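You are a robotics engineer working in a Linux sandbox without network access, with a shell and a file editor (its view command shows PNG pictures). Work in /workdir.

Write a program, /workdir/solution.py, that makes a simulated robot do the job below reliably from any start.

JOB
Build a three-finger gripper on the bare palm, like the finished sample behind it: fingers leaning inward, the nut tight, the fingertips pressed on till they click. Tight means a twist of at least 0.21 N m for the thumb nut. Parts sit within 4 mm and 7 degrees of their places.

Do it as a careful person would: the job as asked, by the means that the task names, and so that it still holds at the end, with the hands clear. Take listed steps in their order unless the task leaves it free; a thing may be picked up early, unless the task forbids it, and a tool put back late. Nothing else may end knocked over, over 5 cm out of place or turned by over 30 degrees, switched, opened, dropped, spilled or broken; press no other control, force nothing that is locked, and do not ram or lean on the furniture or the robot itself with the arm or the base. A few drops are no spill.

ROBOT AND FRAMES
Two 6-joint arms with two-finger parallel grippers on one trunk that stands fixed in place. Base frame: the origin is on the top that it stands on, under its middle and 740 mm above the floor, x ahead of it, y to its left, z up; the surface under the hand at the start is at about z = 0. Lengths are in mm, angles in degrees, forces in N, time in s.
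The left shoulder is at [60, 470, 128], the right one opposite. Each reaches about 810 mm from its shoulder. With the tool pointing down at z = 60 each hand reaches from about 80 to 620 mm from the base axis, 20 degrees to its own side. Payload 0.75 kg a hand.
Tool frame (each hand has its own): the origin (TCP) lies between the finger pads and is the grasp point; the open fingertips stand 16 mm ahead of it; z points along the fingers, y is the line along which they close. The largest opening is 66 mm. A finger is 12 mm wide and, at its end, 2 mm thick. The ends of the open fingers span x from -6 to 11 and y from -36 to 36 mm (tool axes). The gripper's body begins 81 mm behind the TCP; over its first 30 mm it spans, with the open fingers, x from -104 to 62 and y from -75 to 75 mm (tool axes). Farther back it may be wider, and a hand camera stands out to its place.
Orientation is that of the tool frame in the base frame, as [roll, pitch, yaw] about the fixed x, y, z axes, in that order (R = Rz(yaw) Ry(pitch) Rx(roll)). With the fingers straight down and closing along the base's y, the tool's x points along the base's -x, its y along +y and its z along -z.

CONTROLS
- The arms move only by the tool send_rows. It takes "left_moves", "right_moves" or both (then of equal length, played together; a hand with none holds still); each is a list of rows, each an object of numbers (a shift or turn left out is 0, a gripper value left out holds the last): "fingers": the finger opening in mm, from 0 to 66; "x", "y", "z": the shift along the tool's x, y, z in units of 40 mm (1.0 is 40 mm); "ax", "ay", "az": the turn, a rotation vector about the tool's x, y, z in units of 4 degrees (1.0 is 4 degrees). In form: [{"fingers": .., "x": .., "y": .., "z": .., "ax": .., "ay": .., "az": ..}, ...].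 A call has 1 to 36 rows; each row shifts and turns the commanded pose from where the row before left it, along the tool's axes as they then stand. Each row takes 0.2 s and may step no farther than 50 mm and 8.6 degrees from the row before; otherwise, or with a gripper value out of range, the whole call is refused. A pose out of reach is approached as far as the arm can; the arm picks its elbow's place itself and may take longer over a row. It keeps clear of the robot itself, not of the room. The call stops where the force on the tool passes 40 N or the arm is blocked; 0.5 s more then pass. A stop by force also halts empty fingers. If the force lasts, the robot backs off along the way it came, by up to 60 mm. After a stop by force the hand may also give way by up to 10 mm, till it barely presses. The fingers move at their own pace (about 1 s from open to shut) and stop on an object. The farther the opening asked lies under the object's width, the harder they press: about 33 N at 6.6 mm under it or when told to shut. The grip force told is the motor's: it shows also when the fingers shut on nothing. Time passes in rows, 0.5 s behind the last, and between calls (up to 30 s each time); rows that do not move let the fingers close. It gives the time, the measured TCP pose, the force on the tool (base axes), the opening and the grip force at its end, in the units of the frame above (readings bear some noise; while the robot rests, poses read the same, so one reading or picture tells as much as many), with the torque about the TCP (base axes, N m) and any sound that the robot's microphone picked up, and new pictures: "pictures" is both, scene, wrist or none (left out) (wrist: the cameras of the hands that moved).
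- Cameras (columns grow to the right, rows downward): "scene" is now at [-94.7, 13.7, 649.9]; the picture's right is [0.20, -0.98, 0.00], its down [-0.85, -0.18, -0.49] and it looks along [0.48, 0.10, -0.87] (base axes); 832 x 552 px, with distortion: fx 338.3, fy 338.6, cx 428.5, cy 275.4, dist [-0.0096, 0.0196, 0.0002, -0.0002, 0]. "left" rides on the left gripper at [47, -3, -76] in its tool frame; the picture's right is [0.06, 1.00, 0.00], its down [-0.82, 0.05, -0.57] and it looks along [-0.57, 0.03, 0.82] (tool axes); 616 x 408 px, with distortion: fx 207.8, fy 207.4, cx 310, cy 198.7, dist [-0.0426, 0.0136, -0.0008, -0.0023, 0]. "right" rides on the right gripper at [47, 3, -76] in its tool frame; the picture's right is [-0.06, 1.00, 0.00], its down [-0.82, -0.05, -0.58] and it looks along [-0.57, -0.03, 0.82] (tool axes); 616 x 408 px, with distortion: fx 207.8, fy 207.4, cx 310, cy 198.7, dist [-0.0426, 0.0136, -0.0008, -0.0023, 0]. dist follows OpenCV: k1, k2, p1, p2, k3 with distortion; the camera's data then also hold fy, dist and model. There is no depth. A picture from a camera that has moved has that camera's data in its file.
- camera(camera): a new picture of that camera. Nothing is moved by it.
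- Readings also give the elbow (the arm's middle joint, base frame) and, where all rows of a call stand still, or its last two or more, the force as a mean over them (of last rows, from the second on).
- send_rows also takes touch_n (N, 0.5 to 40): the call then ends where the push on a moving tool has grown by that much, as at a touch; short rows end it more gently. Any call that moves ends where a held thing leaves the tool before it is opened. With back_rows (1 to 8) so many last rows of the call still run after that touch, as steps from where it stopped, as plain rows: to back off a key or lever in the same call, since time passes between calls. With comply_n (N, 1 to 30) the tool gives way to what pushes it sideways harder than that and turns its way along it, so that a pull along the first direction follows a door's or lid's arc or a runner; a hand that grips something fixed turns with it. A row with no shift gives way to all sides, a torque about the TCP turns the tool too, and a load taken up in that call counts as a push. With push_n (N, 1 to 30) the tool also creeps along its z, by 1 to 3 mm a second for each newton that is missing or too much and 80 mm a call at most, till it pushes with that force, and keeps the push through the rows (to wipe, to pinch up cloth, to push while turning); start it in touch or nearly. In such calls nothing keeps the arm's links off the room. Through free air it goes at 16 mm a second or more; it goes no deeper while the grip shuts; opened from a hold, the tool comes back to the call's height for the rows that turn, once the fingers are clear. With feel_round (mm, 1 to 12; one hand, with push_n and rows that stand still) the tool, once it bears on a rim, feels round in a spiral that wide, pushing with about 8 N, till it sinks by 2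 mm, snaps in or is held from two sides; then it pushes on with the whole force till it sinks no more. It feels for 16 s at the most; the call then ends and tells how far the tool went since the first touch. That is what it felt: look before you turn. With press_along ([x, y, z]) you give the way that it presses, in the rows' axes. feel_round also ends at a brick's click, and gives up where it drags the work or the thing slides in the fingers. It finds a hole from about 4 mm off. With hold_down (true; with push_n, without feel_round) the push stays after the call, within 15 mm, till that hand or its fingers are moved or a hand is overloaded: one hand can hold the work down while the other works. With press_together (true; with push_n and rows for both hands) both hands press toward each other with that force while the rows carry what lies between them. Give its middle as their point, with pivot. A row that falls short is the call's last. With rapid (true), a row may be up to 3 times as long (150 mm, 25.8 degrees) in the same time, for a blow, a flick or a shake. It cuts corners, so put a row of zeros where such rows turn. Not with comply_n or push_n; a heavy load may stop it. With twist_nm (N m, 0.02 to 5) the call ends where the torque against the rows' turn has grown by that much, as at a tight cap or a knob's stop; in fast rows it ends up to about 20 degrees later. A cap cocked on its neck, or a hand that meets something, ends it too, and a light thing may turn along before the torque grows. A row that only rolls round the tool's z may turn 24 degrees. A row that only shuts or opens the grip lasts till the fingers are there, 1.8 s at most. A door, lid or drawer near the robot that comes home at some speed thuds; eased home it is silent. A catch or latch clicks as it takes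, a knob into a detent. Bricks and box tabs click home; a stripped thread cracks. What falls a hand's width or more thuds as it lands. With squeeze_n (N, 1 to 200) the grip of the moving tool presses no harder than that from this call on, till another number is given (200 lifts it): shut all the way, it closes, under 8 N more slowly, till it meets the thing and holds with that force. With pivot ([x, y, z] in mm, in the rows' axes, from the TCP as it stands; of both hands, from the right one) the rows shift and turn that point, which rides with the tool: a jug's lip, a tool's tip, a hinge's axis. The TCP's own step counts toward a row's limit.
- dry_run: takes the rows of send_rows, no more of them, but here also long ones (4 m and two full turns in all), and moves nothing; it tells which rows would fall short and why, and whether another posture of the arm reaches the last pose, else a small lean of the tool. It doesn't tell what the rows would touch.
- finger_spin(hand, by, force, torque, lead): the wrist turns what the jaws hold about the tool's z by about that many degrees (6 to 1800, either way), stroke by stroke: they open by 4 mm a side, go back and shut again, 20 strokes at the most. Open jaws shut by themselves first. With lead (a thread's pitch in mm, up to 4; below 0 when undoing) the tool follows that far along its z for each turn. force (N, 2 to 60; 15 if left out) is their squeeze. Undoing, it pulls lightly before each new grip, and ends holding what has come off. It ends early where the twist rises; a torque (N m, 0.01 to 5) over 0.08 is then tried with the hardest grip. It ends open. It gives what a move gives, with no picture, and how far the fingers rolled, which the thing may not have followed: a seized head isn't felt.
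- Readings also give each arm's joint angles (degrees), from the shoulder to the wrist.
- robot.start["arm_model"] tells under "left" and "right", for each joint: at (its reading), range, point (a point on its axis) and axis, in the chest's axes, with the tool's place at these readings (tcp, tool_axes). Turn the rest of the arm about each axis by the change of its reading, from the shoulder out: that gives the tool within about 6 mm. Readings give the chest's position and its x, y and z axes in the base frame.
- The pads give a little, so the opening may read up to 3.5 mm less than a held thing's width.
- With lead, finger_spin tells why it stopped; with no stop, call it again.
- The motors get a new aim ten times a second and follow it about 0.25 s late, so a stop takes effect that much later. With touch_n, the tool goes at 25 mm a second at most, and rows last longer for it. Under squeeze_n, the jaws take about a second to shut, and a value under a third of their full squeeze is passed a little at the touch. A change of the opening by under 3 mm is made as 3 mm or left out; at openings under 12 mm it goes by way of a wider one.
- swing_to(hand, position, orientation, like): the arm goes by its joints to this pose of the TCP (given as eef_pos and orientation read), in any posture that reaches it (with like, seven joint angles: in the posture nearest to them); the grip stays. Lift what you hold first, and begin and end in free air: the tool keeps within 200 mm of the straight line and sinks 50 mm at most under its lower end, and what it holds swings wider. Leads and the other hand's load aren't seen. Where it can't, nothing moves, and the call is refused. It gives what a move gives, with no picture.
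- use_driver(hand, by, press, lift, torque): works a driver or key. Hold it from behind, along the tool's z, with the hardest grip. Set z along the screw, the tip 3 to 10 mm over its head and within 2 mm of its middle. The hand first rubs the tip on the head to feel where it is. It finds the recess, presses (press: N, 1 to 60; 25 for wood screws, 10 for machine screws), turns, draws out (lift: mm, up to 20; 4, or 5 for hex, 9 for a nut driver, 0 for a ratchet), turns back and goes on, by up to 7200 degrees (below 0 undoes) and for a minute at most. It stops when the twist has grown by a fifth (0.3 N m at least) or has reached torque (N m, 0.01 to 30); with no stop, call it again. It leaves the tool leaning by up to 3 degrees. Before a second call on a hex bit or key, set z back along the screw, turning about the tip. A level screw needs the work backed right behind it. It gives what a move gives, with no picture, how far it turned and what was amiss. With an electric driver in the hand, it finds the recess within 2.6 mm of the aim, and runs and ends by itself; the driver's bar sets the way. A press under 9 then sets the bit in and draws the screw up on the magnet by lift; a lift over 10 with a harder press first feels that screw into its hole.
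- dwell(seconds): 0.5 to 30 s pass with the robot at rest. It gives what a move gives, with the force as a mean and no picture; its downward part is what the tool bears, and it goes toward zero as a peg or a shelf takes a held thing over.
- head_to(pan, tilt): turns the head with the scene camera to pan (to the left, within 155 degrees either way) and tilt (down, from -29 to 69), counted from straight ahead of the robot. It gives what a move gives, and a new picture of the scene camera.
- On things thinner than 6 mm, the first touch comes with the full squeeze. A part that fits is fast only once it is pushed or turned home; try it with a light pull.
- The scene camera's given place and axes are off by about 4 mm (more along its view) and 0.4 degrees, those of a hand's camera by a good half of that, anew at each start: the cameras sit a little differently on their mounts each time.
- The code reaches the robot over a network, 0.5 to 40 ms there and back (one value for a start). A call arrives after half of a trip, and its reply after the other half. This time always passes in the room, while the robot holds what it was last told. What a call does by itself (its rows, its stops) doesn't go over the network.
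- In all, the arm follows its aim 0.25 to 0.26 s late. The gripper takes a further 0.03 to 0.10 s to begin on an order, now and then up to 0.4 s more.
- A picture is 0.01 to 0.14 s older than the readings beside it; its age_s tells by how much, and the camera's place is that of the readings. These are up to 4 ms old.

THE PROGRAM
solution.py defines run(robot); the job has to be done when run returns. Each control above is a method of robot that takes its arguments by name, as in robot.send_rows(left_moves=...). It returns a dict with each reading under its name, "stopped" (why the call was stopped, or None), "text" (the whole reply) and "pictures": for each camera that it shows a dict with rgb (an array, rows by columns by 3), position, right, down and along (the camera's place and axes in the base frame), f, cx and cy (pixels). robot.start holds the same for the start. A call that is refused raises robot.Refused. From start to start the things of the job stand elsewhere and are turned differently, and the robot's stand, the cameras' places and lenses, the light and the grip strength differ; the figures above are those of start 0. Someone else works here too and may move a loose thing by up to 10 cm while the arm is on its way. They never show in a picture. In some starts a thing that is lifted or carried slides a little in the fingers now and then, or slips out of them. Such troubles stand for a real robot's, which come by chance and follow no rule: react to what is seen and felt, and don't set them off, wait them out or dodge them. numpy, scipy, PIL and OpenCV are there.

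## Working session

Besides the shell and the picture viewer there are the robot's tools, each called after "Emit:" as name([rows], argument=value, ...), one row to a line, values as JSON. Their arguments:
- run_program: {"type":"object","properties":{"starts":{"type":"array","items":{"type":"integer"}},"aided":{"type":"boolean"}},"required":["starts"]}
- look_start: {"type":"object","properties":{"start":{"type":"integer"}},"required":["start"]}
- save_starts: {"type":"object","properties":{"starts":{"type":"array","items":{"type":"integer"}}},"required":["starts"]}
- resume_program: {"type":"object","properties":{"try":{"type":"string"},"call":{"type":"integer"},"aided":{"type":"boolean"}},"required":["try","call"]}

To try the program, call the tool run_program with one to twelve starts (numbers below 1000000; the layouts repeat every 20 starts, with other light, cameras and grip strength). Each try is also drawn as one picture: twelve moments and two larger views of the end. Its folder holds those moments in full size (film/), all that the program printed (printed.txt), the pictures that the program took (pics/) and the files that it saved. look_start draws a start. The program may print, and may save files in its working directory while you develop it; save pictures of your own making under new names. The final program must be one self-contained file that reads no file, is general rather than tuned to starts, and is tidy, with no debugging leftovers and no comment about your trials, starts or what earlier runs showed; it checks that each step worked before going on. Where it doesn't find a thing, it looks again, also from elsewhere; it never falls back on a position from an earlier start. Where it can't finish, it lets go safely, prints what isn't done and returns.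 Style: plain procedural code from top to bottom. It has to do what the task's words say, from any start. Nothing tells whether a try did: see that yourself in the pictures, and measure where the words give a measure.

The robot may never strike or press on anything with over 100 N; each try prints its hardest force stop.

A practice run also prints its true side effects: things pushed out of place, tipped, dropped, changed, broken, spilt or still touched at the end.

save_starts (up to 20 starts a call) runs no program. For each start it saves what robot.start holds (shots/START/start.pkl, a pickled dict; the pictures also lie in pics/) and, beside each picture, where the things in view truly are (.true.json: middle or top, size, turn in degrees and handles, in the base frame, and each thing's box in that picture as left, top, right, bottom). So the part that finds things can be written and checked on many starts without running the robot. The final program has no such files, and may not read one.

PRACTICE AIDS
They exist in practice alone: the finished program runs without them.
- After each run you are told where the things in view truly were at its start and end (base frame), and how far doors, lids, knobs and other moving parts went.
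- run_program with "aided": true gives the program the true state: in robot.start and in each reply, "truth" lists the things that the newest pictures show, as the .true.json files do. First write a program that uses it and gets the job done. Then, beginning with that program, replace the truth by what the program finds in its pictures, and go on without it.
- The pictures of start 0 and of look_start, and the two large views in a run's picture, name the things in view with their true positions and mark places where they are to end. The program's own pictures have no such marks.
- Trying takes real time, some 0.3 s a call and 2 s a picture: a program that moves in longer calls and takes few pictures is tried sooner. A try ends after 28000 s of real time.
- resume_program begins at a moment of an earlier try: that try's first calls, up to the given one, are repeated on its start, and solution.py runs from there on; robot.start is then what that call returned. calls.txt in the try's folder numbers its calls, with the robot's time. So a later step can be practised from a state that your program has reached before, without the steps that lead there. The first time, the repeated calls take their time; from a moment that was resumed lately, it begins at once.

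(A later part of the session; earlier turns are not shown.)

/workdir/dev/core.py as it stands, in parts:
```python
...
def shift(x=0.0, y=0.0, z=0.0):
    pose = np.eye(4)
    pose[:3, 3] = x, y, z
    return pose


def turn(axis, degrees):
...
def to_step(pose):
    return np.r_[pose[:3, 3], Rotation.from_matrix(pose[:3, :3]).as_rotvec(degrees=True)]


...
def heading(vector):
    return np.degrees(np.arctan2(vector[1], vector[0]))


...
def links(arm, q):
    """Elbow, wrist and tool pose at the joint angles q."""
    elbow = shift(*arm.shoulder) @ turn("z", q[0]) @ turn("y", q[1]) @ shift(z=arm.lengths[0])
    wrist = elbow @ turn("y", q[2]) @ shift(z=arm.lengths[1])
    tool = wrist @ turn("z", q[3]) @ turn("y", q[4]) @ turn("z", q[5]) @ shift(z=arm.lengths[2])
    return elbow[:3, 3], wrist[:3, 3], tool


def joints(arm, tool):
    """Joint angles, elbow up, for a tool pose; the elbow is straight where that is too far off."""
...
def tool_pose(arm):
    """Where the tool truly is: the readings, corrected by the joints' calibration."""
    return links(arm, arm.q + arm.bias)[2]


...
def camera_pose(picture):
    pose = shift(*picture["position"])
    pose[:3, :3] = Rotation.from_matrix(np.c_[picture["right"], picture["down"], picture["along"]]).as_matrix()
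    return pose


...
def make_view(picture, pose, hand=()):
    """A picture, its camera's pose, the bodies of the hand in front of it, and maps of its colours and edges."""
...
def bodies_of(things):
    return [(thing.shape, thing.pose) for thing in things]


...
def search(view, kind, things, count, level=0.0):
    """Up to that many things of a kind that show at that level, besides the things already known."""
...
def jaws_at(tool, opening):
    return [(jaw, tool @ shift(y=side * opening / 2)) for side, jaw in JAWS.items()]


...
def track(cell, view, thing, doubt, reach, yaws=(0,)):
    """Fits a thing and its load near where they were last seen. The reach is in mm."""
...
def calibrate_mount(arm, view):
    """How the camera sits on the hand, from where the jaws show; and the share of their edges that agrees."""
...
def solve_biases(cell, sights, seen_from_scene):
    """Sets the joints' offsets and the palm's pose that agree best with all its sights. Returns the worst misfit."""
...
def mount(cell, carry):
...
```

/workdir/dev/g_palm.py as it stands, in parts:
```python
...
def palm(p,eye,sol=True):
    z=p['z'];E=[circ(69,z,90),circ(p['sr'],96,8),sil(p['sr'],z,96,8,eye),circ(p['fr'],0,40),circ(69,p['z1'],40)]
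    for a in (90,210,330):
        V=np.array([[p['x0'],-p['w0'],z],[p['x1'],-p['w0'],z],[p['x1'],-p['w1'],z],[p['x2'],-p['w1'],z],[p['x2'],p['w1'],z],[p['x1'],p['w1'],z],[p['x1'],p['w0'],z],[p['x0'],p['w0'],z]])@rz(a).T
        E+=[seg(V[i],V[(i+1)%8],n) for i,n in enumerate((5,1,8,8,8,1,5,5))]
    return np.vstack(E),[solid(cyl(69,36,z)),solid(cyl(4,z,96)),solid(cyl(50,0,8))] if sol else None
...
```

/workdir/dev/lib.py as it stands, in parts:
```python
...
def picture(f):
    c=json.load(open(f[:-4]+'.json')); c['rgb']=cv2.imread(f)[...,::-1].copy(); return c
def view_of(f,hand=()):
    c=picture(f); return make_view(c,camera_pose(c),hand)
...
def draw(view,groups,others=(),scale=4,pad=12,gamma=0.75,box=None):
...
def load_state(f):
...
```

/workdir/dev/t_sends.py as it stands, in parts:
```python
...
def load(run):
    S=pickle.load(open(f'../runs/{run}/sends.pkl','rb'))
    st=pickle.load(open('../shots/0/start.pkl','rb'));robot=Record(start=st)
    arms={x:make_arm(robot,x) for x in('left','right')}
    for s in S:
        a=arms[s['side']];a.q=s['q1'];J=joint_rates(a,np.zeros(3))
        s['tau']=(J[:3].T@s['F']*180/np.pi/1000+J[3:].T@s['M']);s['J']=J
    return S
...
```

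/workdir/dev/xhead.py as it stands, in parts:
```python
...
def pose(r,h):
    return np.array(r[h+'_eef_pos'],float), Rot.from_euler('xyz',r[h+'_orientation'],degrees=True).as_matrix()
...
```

View /tmp/m.png

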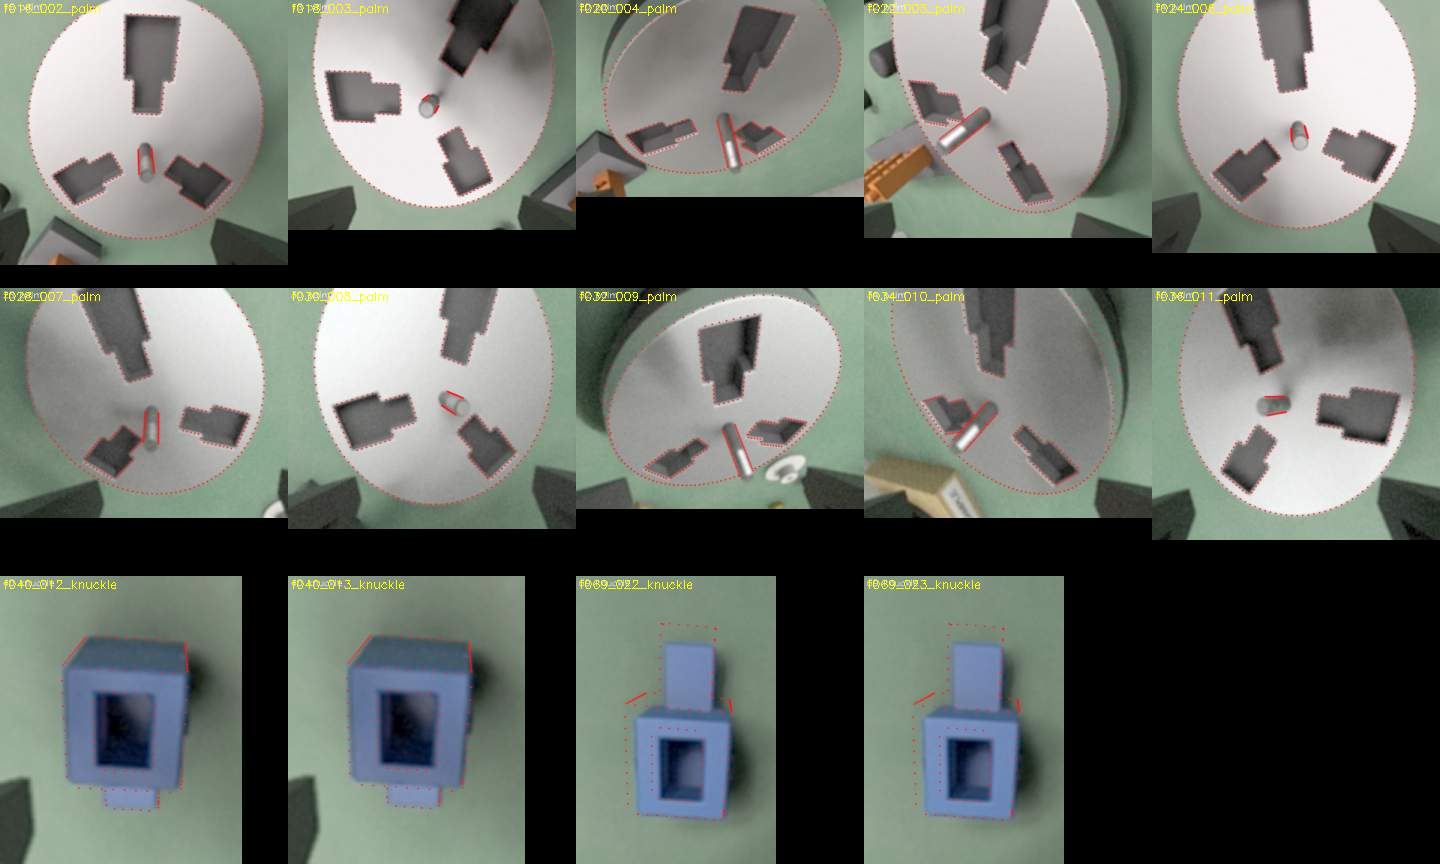

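```bash
cd /workdir && cat dev/lib.py dev/core.sh dev/mk.sh dev/ed.py; ls runs/018_start118/pics | head -30; head -20 runs/018_start118/calls.txt; cat runs/018_start118/printed.txt | head
```

```text
import json,glob,pickle,sys,time
from core import *
import mont
np.set_printoptions(suppress=True,precision=2,linewidth=200)
def picture(f):
    c=json.load(open(f[:-4]+'.json')); c['rgb']=cv2.imread(f)[...,::-1].copy(); return c
def view_of(f,hand=()):
    c=picture(f); return make_view(c,camera_pose(c),hand)
KIND={'gripper palm':'palm','clamp plate':'plate','knuckle':'knuckle','gripper finger':'finger','thumb nut':'nut','rubber fingertip':'tip','finger holder':'holder'}
def true_pose(t):
    k=KIND[t['name']];P=shift(*t['centre'])@turn('z',t['yaw'])
    m={'palm':(0,0,48),'plate':(0,0,11),'knuckle':(-8,0,19),'finger':(-3.5,0,49),'nut':(0,0,7.5),'tip':(0,0,13.5),'holder':(0,0,12)}[k]
    P=P@shift(*-np.array(m,float))
    if k=='palm':P=P@turn('z',90)
    return k,P
def draw(view,groups,others=(),scale=4,pad=12,gamma=0.75,box=None):
    U=[project(view,visible_edges(view,b,others)[:,:3]) for b in groups]
    A=np.vstack(U+[project(view,place(b[0][1],b[0][0].corners)) for b in groups])
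    x0,y0=np.clip(A.min(0)-pad,0,view.size-20).astype(int);x1,y1=np.clip(A.max(0)+pad,20,view.size).astype(int)
    if box is not None:x0,y0,x1,y1=box
    if scale>50: scale=scale/max(x1-x0,y1-y0)
    im=(255*(view.rgb[y0:y1,x0:x1,::-1]/255.)**gamma).astype(np.uint8)
    im=cv2.resize(im,None,fx=scale,fy=scale,interpolation=cv2.INTER_CUBIC)
    for u,col in zip(U,itertools.cycle([(0,0,255),(0,255,255),(255,0,255),(255,255,0)])):
        for p in u: cv2.circle(im,tuple(np.round(((p-[x0,y0]+0.5)*scale-0.5)*8).astype(int)),6 if scale<2.5 else 8,col,-1,cv2.LINE_AA,3)
    return im
def load_state(f):
    st=pickle.load(open(f,'rb'))
    cell = Record(robot=None, scene_error=st["scene_error"], **st["extra"])
    cell.things = [make_thing(k, p) for k, p, _ in st["things"]]
    for t, (_, _, on) in zip(cell.things, st["things"]): t.on = None if on is None else cell.things[on]
    cell.arms = {s: Record(robot=None, **a) for s, a in st["arms"].items()}
    for a in cell.arms.values(): a.held = None if a.held is None else cell.things[a.held]
    cell.palm = of_kind(cell, "palm")[0]
    return cell
#!/bin/bash
cat /workdir/src/[a-y]_*.py > /workdir/dev/core.py
#!/bin/bash
# usage: [STATE=runs/x/stateN.pkl] mk.sh files...  (core sources + experiment -> solution.py)
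cd /workdir; cat src/[a-y]_*.py "$@" > solution.py
if [ -n "$STATE" ]; then echo "import base64; _STATE = pickle.loads(base64.b64decode('$(base64 -w0 $STATE)'))" >> solution.py; fi
python3 -m py_compile solution.py && wc -l solution.py
def sub(f,a,b,n=1):
    f='/workdir/'+f; s=open(f).read(); assert s.count(a)>=1,(f,a); open(f,'w').write(s.replace(a,b) if n==0 else s.replace(a,b,n))
def between(f,a,b,new):
    f='/workdir/'+f; s=open(f).read(); i=s.index(a); j=s.index(b,i) if b else len(s); open(f,'w').write(s[:i]+new+s[j:])
000_left.json
000_left.png
000_right.json
000_right.png
000_scene.json
000_scene.png
006_scene.json
006_scene.png
010_left.json
010_left.png
016_scene.json
016_scene.png
020_left.json
020_left.png
022_left.json
022_left.png
026_left.json
026_left.png
028_left.json
028_left.png
031_left.json
031_left.png
037_right.json
037_right.png
039_right.json
039_right.png
043_right.json
043_right.png
045_right.json
045_right.png
1 0.8 s send_rows
2 1.5 s send_rows
3 4.8 s send_rows
4 8.4 s send_rows
5 9.4 s head_to
6 13.2 s send_rows
7 17.5 s send_rows
8 18.2 s send_rows
9 19.1 s send_rows
10 20.8 s send_rows
11 21.5 s send_rows
12 25.9 s send_rows
13 26.9 s head_to
14 28.2 s send_rows
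15 32.6 s send_rows
16 33.3 s send_rows
17 37.5 s send_rows
18 38.2 s send_rows
19 44.2 s send_rows
20 44.9 s send_rows
Trouble: the palm is not where it was seen
Trouble: the knuckle is not where it was seen
Trouble: the knuckle is not where it was seen
Trouble: the knuckle is not where it was seen
Trouble: the knuckle is not where it was seen
Trouble: the knuckle is not where it was seen
Trouble: the knuckle is not where it was seen
```

```bash
cd /workdir && export OMP_NUM_THREADS=1 OPENBLAS_NUM_THREADS=1 && dev/core.sh && cd dev && cat > t118.py <<'E'
from lib import *
d='../runs/018_start118/'
cell=load_state(d+'state037.pkl')
ims=[]
for f in sorted(glob.glob(d+'pics/*_scene.png'))[:5]:
    v=view_of(f)
    for k in ('palm','plate'):
        t=search(v,k,cell.things[:3],1)
        if t: print(f[-13:],k,t[0].pose[:3,3],heading(t[0].pose[:2,0]))
    t=search(v,'palm',cell.things[:3],1)
    if t: ims.append(draw(v,[bodies_of(t)],scale=400,pad=25))
h=max(i.shape[0] for i in ims)
cv2.imwrite('/tmp/m.png',np.hstack([np.pad(i,((0,h-i.shape[0]),(0,0),(0,0))) for i in ims]))
S=pickle.load(open(d+'sends.pkl','rb'))
for s in S[:22]:
    print(s['n'],s['side'],s['q1'],'aim-q',s['aims'][-1]-s['q1'],s['F'])
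E
python3 t118.py
```

```text
000_scene.png palm [290.69  63.27  -0.26] 9.920424570655925
000_scene.png plate [337.84 276.91  -0.03] 0.00012007485684701992
006_scene.png palm [290.55  62.97  -0.3 ] 9.993074737712984
006_scene.png plate [337.64 276.74  -0.03] 0.00035136826195149713
016_scene.png palm [367.19  62.71  -0.24] 9.884285119101866
016_scene.png plate [337.69 276.71  -0.04] -0.00013244374693841175
094_scene.png palm [367.24  62.7   -0.23] 9.779543146105826
094_scene.png plate [337.67 276.73  -0.03] 0.0009486725204076764
104_scene.png palm [367.25  62.67  -0.23] 9.829527731122322
104_scene.png plate [337.65 276.71  -0.03] 0.0007841253804470568
3 left [  0.81 -10.78  90.77  -0.71  99.82   0.89] aim-q [-0.65 -0.68  0.23  0.71 -0.15 -0.68] [2.  0.5 1.9]
4 right [ -0.92 -10.64  90.58   0.92  99.88  -0.86] aim-q [ 0.76 -0.82  0.45 -0.87  0.06  0.65] [2.6 0.2 1.1]
7 left [-61.18  28.42  68.85   0.96  73.55  -1.05] aim-q [-0.04  0.49 -0.17 -0.25 -0.65  0.34] [-1.6  3.9 -1.3]
10 left [-61.26  28.42  61.02   1.    81.08  -0.71] aim-q [ 0.04 -1.2  -0.78 -0.32  0.49  0.14] [-0.2  0.  -1.7]
12 left [  0.95 -11.12  90.57  -1.24  99.68   1.34] aim-q [-0.92 -0.58  0.04  0.92  0.61 -0.95] [ 2.8 -0.3  1.1]
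15 left [-54.12  35.87  56.78   0.81  77.76  -0.68] aim-q [-0.34  0.71 -0.58  0.11 -0.3  -0.31] [-2.8  4.1 -0.5]
17 left [-56.49  50.65  34.3    0.99  96.81  86.29] aim-q [-0.08 -0.01  0.54 -0.17 -0.3   0.15] [-4.7  5.6 -1.6]
19 left [-70.36  19.9   95.26  48.82  42.54 -56.89] aim-q [-0.35 -1.22  0.42  0.46 -0.29 -0.89] [ 1.4 -3.8 -0.1]
21 left [-34.32  21.87  93.99 -48.37  44.    25.92] aim-q [ 0.06  0.71 -0.37 -0.51 -0.07  0.26] [-2.9  2.2 -0.8]
23 left [ -50.6    45.83   42.71    0.43   92.12 -106.79] aim-q [-0.26  0.29 -0.08  0.15  0.1  -0.44] [-3.3  4.5 -1.7]
25 left [  1.05  -7.12  86.81   0.   100.32   0.55] aim-q [-0.68 -0.97  0.21  0.79  0.54 -0.49] [ 2.8 -0.2  1.2]
27 right [61.06 53.69 29.06 -0.98 80.37  0.7 ] aim-q [ 0.12  0.62 -0.49  0.01 -0.57  0.01] [-4.3 -6.3 -1.5]
29 right [57.89 57.82 23.   -2.91 87.07 86.04] aim-q [-0.14 -0.52  1.51 -0.09 -1.03  0.54] [-5.  -6.9 -2.8]
31 right [ 47.47  37.22  71.63  36.29  45.89 -42.2 ] aim-q [-0.22 -1.63  0.54  0.55 -0.3  -0.53] [ 3.8  5.  -0.3]
33 right [ 74.6   37.49  70.07 -44.26  47.71  12.51] aim-q [ 0.14  0.37 -0.28 -0.45 -0.18  0.3 ] [-0.3 -4.1 -0.3]
35 right [  62.84   49.09   38.27   -4.7    77.6  -108.09] aim-q [-0.23  0.53 -0.61  0.29  0.45 -0.41] [-3.8 -5.3 -2.4]
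37 right [ -0.29 -10.45  90.35  -2.36 100.63  -1.93] aim-q [ 0.59 -0.8   0.18 -0.93  0.38  0.97] [ 3.  -0.1  2.2]
39 left [-76.18  30.41  81.7    1.98  69.18  33.91] aim-q [-0.3   0.7  -0.74 -0.35 -0.04  0.2 ] [-0.8  3.1  0.2]
41 left [-76.92  30.57  87.03   0.94  62.57  33.55] aim-q [-0.32 -1.3   0.46 -0.63 -0.26 -0.11] [ 0.7 -3.8 -0.1]
43 left [-76.94  31.49  88.89   0.74  59.33  32.88] aim-q [ 0.03  0.67  0.19 -0.76 -0.05 -0.05] [ 0.4 -0.9  1. ]
44 left [-76.98  32.16  89.22   0.75  58.32  32.83] aim-q [ 0.24  0.59  0.27 -0.98 -0.05  0.4 ] [ 1.  -1.5  1.2]
45 left [-76.52  32.64  89.74   0.23  57.38  33.16] aim-q [-0.01  0.63  0.14 -0.69  0.06  0.26] [-0.1 -0.8  1. ]
```

View /tmp/m.png

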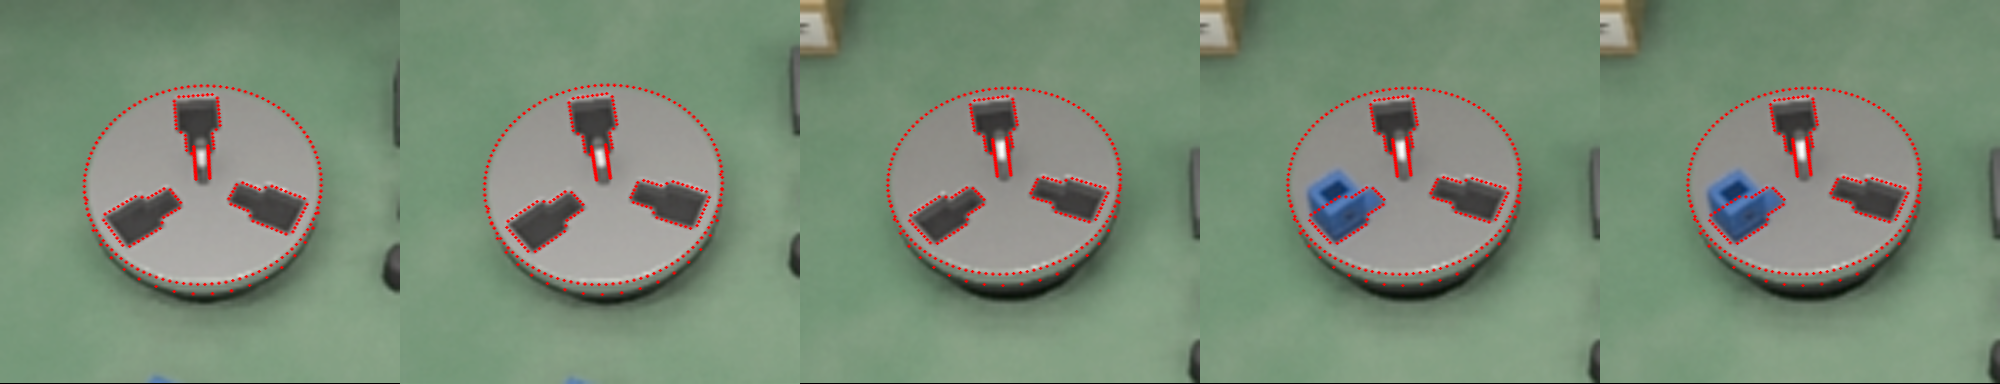

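```bash
cd /workdir && for d in runs/01[678]_*; do echo -n "$d "; grep misfit $d/out.txt | tail -1 | cut -c1-120; done; grep -h "track.* share" runs/017_*/out.txt | head -0; for d in runs/017_*; do awk '/ pick/{p=1} p&&/track/{print $3,$5; p=0}' $d/out.txt | tr '\n' ' '; echo; done
```

```text
runs/016_start0  28  misfit 2.0 [ 0.59 -0.71  1.08 -2.05  0.4   5.18  0.02 -0.53  0.66  0.42  0.68 -1.22]
runs/016_start14  28  misfit 2.8 [-1.21 -0.24  0.61  2.52  0.72 -2.85  0.03 -0.75  0.89  0.33  0.81  2.73]
runs/016_start17  28  misfit 2.63 [-0.09 -1.2   1.98 -0.25  0.19 -2.18 -0.05 -0.63  0.13  2.44  0.4  -2.01]
runs/016_start2  28  misfit 3.38 [ 0.18 -1.15  1.5  -1.7  -2.56 -0.77 -0.4  -1.19  0.96  1.91 -1.85  1.05]
runs/016_start6  26  misfit 2.11 [-0.95 -0.08  0.57  1.94  0.1   6.33  0.13 -0.5   0.08 -0.15  1.5  -3.38]
runs/017_start101  28  misfit 2.14 [-1.19 -0.64  1.18  1.55 -0.19  4.72  0.52 -0.47  0.18  0.16  1.7   0.46]
runs/017_start103  28  misfit 1.72 [-1.92 -0.33  0.61  4.17 -0.11  2.03 -0.2  -0.46  0.31  1.31  1.45  0.39]
runs/017_start104  26  misfit 3.01 [ 0.   -1.34  1.46 -0.65 -0.64 -2.62  0.35 -0.35  0.34  0.35 -0.57  0.74]
runs/017_start105  28  misfit 2.51 [ 1.73 -1.    1.66 -2.02  1.76 -3.98  1.06 -0.58  0.53  0.46 -2.84  0.48]
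runs/017_start107  26  misfit 2.02 [-1.18 -0.85  0.53 -0.46 -0.81 -1.33  0.77 -1.14  1.43 -0.73 -0.06  1.3 ]
runs/017_start108  28  misfit 1.9 [-0.76 -0.39  0.4   1.58  0.67 -1.22 -0.66 -0.76  0.52  2.67  0.73 -1.24]
runs/017_start109  29  misfit 2.84 [ 0.91 -1.49  1.68 -2.76 -1.16 -0.08  0.13 -0.67  0.01  0.33 -0.36  2.24]
runs/017_start110  28  misfit 2.29 [-0.07 -0.53  0.9   1.55 -1.12  1.9   1.06 -0.04  0.04 -0.57 -3.44  4.45]
runs/017_start111  28  misfit 2.43 [ 1.16 -1.33  1.96 -3.   -1.07 -3.39 -1.29 -0.97  0.72  4.1  -0.78 -6.87]
runs/017_start112  28  misfit 6.94 [-0.   -0.29  0.17 -0.27  1.02  1.95  0.7  -0.22 -0.07 -2.3   1.44  2.77]
runs/017_start113  28  misfit 2.06 [ 0.05 -1.74  2.14 -1.3  -0.5  -0.48  1.38 -0.4   0.21 -1.46  0.37 -1.53]
runs/017_start115  28  misfit 1.48 [-0.53 -0.72  0.43  0.56 -0.17 -1.05  0.17 -0.5   0.62  0.86 -0.88 -2.77]
runs/018_start116  28  misfit 2.22 [-2.35  0.26 -0.14  4.95 -0.65 -4.61 -1.   -0.58  0.66  2.42  1.29  1.9 ]
runs/018_start118  36  misfit 6.27 [ 0.76 -3.8   4.14 -0.73 -1.02  0.06 -0.51 -0.8   0.46  3.57 -0.88  0.98]
runs/018_start119  28  misfit 2.47 [-0.31 -0.65  0.71 -0.5   0.33  0.59  1.01 -0.89  0.87 -2.42  1.16  0.75]
knuckle 0.94 knuckle 0.94 knuckle 0.92 plate 0.66 
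knuckle 0.89 knuckle 0.94 knuckle 0.95 plate 0.85 
knuckle 0.91 knuckle 0.94 knuckle 0.79 plate 0.94 
knuckle 0.99 knuckle 0.84 knuckle 0.80 knuckle 0.98 plate 0.57 
knuckle 0.98 knuckle 0.97 knuckle 0.78 plate 0.64 
knuckle 0.98 knuckle 0.95 knuckle 0.89 plate 0.95 
knuckle 0.75 knuckle 0.91 knuckle 0.70 plate 0.79 
knuckle 0.95 knuckle 0.96 knuckle 0.89 plate 0.84 
knuckle 0.78 knuckle 0.95 knuckle 0.90 knuckle 0.98 plate 0.94 
knuckle 0.88 knuckle 0.83 knuckle 0.95 plate 0.83 
knuckle 0.94 knuckle 0.92 knuckle 0.95 plate 0.85 
knuckle 0.96 knuckle 0.81 knuckle 0.95 plate 0.60 
```

```bash
cd /workdir && sed -n '/^107 plan/,/^157 /p' runs/018_start119/out.txt | grep -v "nudge\|lower" | cut -c1-250 | grep -v "grip\|track palm" | head -40
```

```text
107 plan plate left pitch 0 w 23.8 cost 0.43 from [346.03 309.03   0.02] to [349.91 108.08  58.51] seat 0.7s real 147s
107 pick
110  track plate share 0.05 amt 5 cover 0.00 [32.07 11.23  0.   -0.04 -0.05 -0.  ]
110  track plate share 0.10 amt 2 cover 0.00 [ 1.88  1.18  0.01 -0.01  0.02  0.89]
110  TROUBLE in pick : the plate is not where it was seen
110 back_off
116 survey stand 617 272 -0/0; sample* 617 272 -0/0; palm 349 108 3/0; knuckle* 398 110 3/0; knuckle* 323 149 123/0; knuckle* 328 65 -117/0; nut 272 408 0/0; holder 371 -130 118/0; finger* 396 -178 -62/0; finger* 370 -130 -62/0; finger* 344 -81 -62/0
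116 plan plate left pitch 0 w 23.8 cost 0.44 from [267.16 358.31  -0.01] to [349.91 108.08  58.51] seat 0.7s real 157s
116 pick
119  track plate share 0.83 amt 112 cover 0.91 [ 0.37  2.73 -0.15  0.18 -0.33  0.03]
119  track plate share 0.86 amt 116 cover 0.91 [ 0.02 -0.   -0.13  0.02 -0.06 -0.  ]
121  track plate share 0.86 amt 112 cover 0.91 [ 0.15 -0.35 -0.29 -0.27 -0.5  -0.03]
129 mount
130  line_up
145  let_go
148   seatfit plate share 0.79 cover 1.00 [ 0.35 -0.44 -0.18 -1.45 -0.09 -0.05] True
148  SEATED plate None
148 plan nut left pitch 0 w 29.6 cost 1.19 from [272.14 408.17   0.03] to [350.1  107.6   80.77] seat 0.6s real 195s
148 pick
151  track nut share 0.55 amt 42 cover 0.83 [ 1.49  3.94 -0.07  0.    0.13 -0.  ]
151  track nut share 0.62 amt 47 cover 0.84 [ 0.05 -0.02 -0.07 -0.01  0.02  0.  ]
151  TROUBLE in pick : the nut lies otherwise than it seemed from afar
151 back_off
157 survey stand 617 272 -0/0; sample* 617 272 -0/0; palm 351 108 3/1; knuckle* 399 110 3/1; knuckle* 324 148 123/1; knuckle* 329 65 -116/1; nut 274 412 -0/0; holder 371 -130 118/0; finger* 396 -178 -62/0; finger* 370 -130 -62/0; finger* 344 -81 -62/
```

```bash
cd /workdir/dev && export OMP_NUM_THREADS=1 OPENBLAS_NUM_THREADS=1 && cat > t_cal.py <<'E'
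from lib import *
import os
def recal(d,skip=0,verbose=True,level=True):
    st=sorted(glob.glob(d+'/state*.pkl'))[0]
    cell=load_state(st); n0=int(st[-7:-4])
    files=sorted(glob.glob(d+'/pics/*_left.png')+glob.glob(d+'/pics/*_right.png'))
    files=[f for f in files if not os.path.basename(f).startswith('000')][skip:]
    pics={'left':[],'right':[]}
    for f in files:
        side='left' if 'left' in f[-9:] else 'right'
        if side=='left' and pics['right']: break
        if len(pics[side])<5: pics[side].append(f)
        if len(pics['right'])==5: break
    palm0=cell.palm.pose
    sights=[]
    for side,fs in pics.items():
        arm=cell.arms[side]; ms=[]
        for f in fs:
            p=picture(f); read=camera_pose(p)@inv(arm.nominal_mount); arm.q=joints(arm,read); arm.opening=65.9
            v=make_view(p,tool_pose(arm)@arm.mount,jaws_at(tool_pose(arm),65.9))
            m,sh=calibrate_mount(arm,v)
            fit=track(cell,v,cell.palm,(20,20,20,4,4,6),50,(-5,0,5))
            if verbose: print(f[-14:],'mount',to_step(inv(arm.nominal_mount)@m),'%.2f'%sh,'palm %.2f'%fit.share,to_step(inv(palm0)@fit.pose))
            if fit.share>0.55: sights.append((arm,arm.q,v.back@fit.pose))
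    return cell,sights,palm0
if __name__=='__main__':
  for d,skip in (('../runs/018_start118',1),('../runs/017_start112',0)):
    cell,sights,palm0=recal(d,skip)
    print('palm0',to_step(palm0))
    lev=shift(*palm0[:2,3])@turn('z',heading(palm0[:2,0]))
    print(solve_biases(cell,sights,lev),cell.arms['left'].bias,cell.arms['right'].bias,to_step(cell.palm.pose))
    for arm,q,seen in sights: print(arm.side,q,to_step(inv(cell.palm.pose)@links(arm,q+arm.bias)[2]@arm.mount@seen))
E
python3 t_cal.py
```

```text
s/020_left.png mount [-1.27 -3.12  8.34  0.19  0.91 -0.96] 0.85 palm 0.97 [-0.76 -1.83 -1.58 -0.74 -0.33 -0.11]
s/022_left.png mount [-1.09 -3.21  8.18  0.09  0.82 -0.99] 0.77 palm 0.98 [-3.09  2.9   0.82 -0.78 -0.18 -0.03]
s/026_left.png mount [-1.36 -3.19  8.51  0.19  0.95 -0.97] 0.86 palm 0.82 [ 2.66  0.32 -2.6  -0.17  0.4  -0.85]
s/028_left.png mount [-1.29 -3.2   8.44  0.15  0.92 -0.96] 0.86 palm 0.87 [-3.1  -2.72 -1.37 -0.08 -1.1   0.91]
s/031_left.png mount [-1.34 -3.2   8.4   0.13  0.91 -1.01] 0.82 palm 0.99 [ 4.54  1.84  0.06 -1.04 -0.55  0.  ]
/037_right.png mount [ 0.82  1.76  3.25 -0.11 -0.49 -0.07] 1.00 palm 0.79 [ 1.3  -0.79  0.07 -0.14 -0.13 -0.16]
/039_right.png mount [ 0.86  1.86  3.16 -0.08 -0.5  -0.05] 0.92 palm 0.93 [ 0.64  0.55  0.11  0.13 -0.19  0.24]
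/043_right.png mount [ 0.88  1.78  3.15 -0.11 -0.52 -0.05] 0.91 palm 0.73 [ 0.74  0.9  -0.1   0.29  0.05 -0.12]
/045_right.png mount [ 0.77  1.67  3.35 -0.13 -0.44 -0.06] 0.95 palm 0.70 [ 3.02 -1.29 -0.08  0.14 -0.67  0.44]
/048_right.png mount [ 0.82  1.69  3.35 -0.11 -0.47 -0.06] 0.99 palm 0.97 [ 1.6   1.09 -0.11  0.57 -0.09 -0.05]
palm0 [371.92  65.64  -0.21   0.01   0.09  10.04]
6.109548978142926 [ 0.93 -3.53  3.65 -0.72 -0.83  0.22] [-0.58 -0.85  0.55  3.52 -0.97  0.96] [374.26  65.54   0.     0.     0.    10.06]
left [-54.21  35.98  56.69   0.85  77.67  -0.72] [-0.88 -1.87 -1.35 -0.73 -0.29 -0.11]
left [-56.49  51.18  33.38   1.05  97.41  86.42] [-3.44  3.15  0.73 -0.78 -0.11 -0.02]
left [-70.41  19.89  95.42  48.96  42.49 -57.09] [ 2.88 -0.21 -1.71 -0.14  0.35 -0.68]
left [-34.12  21.99  94.02 -48.88  44.15  26.28] [-2.82 -3.2  -0.66 -0.17 -1.15  0.81]
left [ -50.7    45.95   42.39    0.61   92.28 -107.13] [ 4.28  2.1   0.05 -1.04 -0.48  0.  ]
right [60.96 53.67 29.07 -0.92 80.17  0.53] [-0.05 -0.84 -0.02 -0.12 -0.12 -0.24]
right [57.85 58.08 22.52 -2.86 87.25 86.08] [-0.72  0.5  -0.02  0.15 -0.17  0.16]
right [ 47.36  37.27  71.68  36.48  45.73 -42.5 ] [-0.76  0.57 -0.42  0.27  0.06 -0.23]
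right [ 74.46  37.6   69.84 -44.69  47.65  12.61] [ 1.34 -1.23 -0.14  0.16 -0.63  0.44]
right [  62.68   49.56   37.38   -4.63   77.92 -108.31] [ 0.21  1.03 -0.2   0.59 -0.07 -0.13]
s/009_left.png mount [-1.9  -0.14 -4.32  0.04  0.37  0.05] 1.00 palm 0.91 [ 0.57 -0.58 -0.    0.04  0.16 -0.45]
s/011_left.png mount [-1.82 -0.17 -4.37  0.02  0.32  0.04] 0.92 palm 0.96 [-0.2  -1.03  0.4  -0.22  0.34 -0.51]
s/014_left.png mount [-1.89 -0.18 -4.32  0.02  0.35  0.05] 1.00 palm 0.86 [ 0.95  0.01  0.67  0.25 -0.08 -0.36]
s/017_left.png mount [-1.88 -0.19 -4.37  0.01  0.36  0.07] 0.99 palm 0.89 [ 0.38 -0.07 -1.45 -0.01  0.29 -0.54]
s/020_left.png mount [-1.87 -0.14 -4.35  0.03  0.34  0.04] 1.00 palm 1.00 [-0.01  0.48 -0.48  0.29  0.34 -0.5 ]
/025_right.png mount [-0.16 -2.67 -2.61  0.18  0.15  0.45] 1.00 palm 1.00 [ 0.77 -1.31 -0.76  0.22  0.08  0.06]
/028_right.png mount [-0.17 -2.6  -2.72  0.2   0.17  0.47] 1.00 palm 1.00 [-1.55 -0.55 -0.26  0.41  0.24 -0.03]
/031_right.png mount [-0.12 -2.55 -2.78  0.2   0.13  0.49] 0.96 palm 0.88 [ 1.14  0.27 -1.28  0.16  0.05 -0.12]
/033_right.png mount [-0.2  -2.66 -2.6   0.19  0.17  0.43] 0.97 palm 0.79 [ 2.69 -0.51  0.99  0.11 -0.32  0.47]
/037_right.png mount [-0.16 -2.67 -2.57  0.19  0.15  0.46] 1.00 palm 0.98 [ 1.04  0.83 -0.78  0.59  0.37  0.07]
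palm0 [ 271.64 -131.88    0.31   -0.28   -0.45   28.89]
2.8415830915953677 [-0.05 -0.57  0.64 -0.37  0.96  1.56] [ 0.9  -0.31  0.06 -2.12  1.33  3.28] [ 270.26 -130.55    0.      0.      0.     28.7 ]
left [-69.77  48.91  41.09   0.82  65.95  -0.24] [ 0.14 -0.51  0.21 -0.17  0.02  0.06]
left [-73.52  46.62  46.37   1.2   63.92  85.58] [-0.32 -0.64  0.38 -0.42  0.19  0.  ]
left [-82.83  38.41  66.47  38.57  45.15 -40.24] [ 0.93  0.43  0.27 -0.04 -0.15  0.07]
left [-56.47  39.22  64.91 -39.86  46.18  10.52] [-0.43  0.35 -1.18 -0.08  0.24 -0.06]
left [ -68.29   54.81   27.54   -0.81   80.99 -109.39] [-0.4   0.26 -0.09  0.08  0.16  0.01]
right [57.18 17.87 84.85 -0.42 68.75  0.04] [ 0.   -0.66 -0.47  0.09 -0.25 -0.08]
right [54.27 32.05 65.35  1.72 92.52 85.47] [-1.99 -0.1   0.06  0.13 -0.15 -0.16]
right [ 33.09  -0.84 119.39  53.59  43.1  -66.81] [ 0.56  0.39 -0.67  0.09 -0.03 -0.24]
right [ 82.87   0.82 118.94 -49.13  45.46  32.47] [ 1.4  -0.48  0.51  0.21 -0.56  0.48]
right [  60.87   19.88   81.8     1.68   78.1  -109.16] [ 0.1   0.97 -0.57  0.39  0.04 -0.08]
```

```bash
cd /workdir/dev && export OMP_NUM_THREADS=1 OPENBLAS_NUM_THREADS=1 && cat > t_m.py <<'E'
from lib import *
d='../runs/018_start118'
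cell=load_state(d+'/state037.pkl')
arm=cell.arms['left']; ims=[]
for f in ('000_left','010_left','020_left'):
    p=picture(d+'/pics/%s.png'%f); read=camera_pose(p)@inv(arm.nominal_mount)
    arm.mount=arm.nominal_mount
    v=make_view(p,read@arm.mount,jaws_at(read,65.9))
    m,sh=calibrate_mount(arm,v); print(f,to_step(inv(arm.nominal_mount)@m),sh)
    jaws = [(Record(**{**vars(jaw), "planes": []}), pose) for jaw, pose in v.hand]
    v2=make_view(p,read@m,[]); v0=make_view(p,read@arm.nominal_mount,[])
    if f!='000_left':
        ims.append(np.hstack([draw(x,[jaws],scale=1.6,box=(60,190,560,408),gamma=0.5) for x in (v0,v2)]))
cv2.imwrite('/tmp/m.png',np.vstack(ims))
E
python3 t_m.py
```

```text
000_left [ 3.34  0.07 -2.04  0.02  0.14  0.12] 1.0000000000000002
010_left [ 0.7  -2.13  7.27  0.09  0.01  0.15] 0.7109370238401673
020_left [ 0.06 -2.72  7.7   0.13  0.22 -0.53] 0.6590909090909091
```

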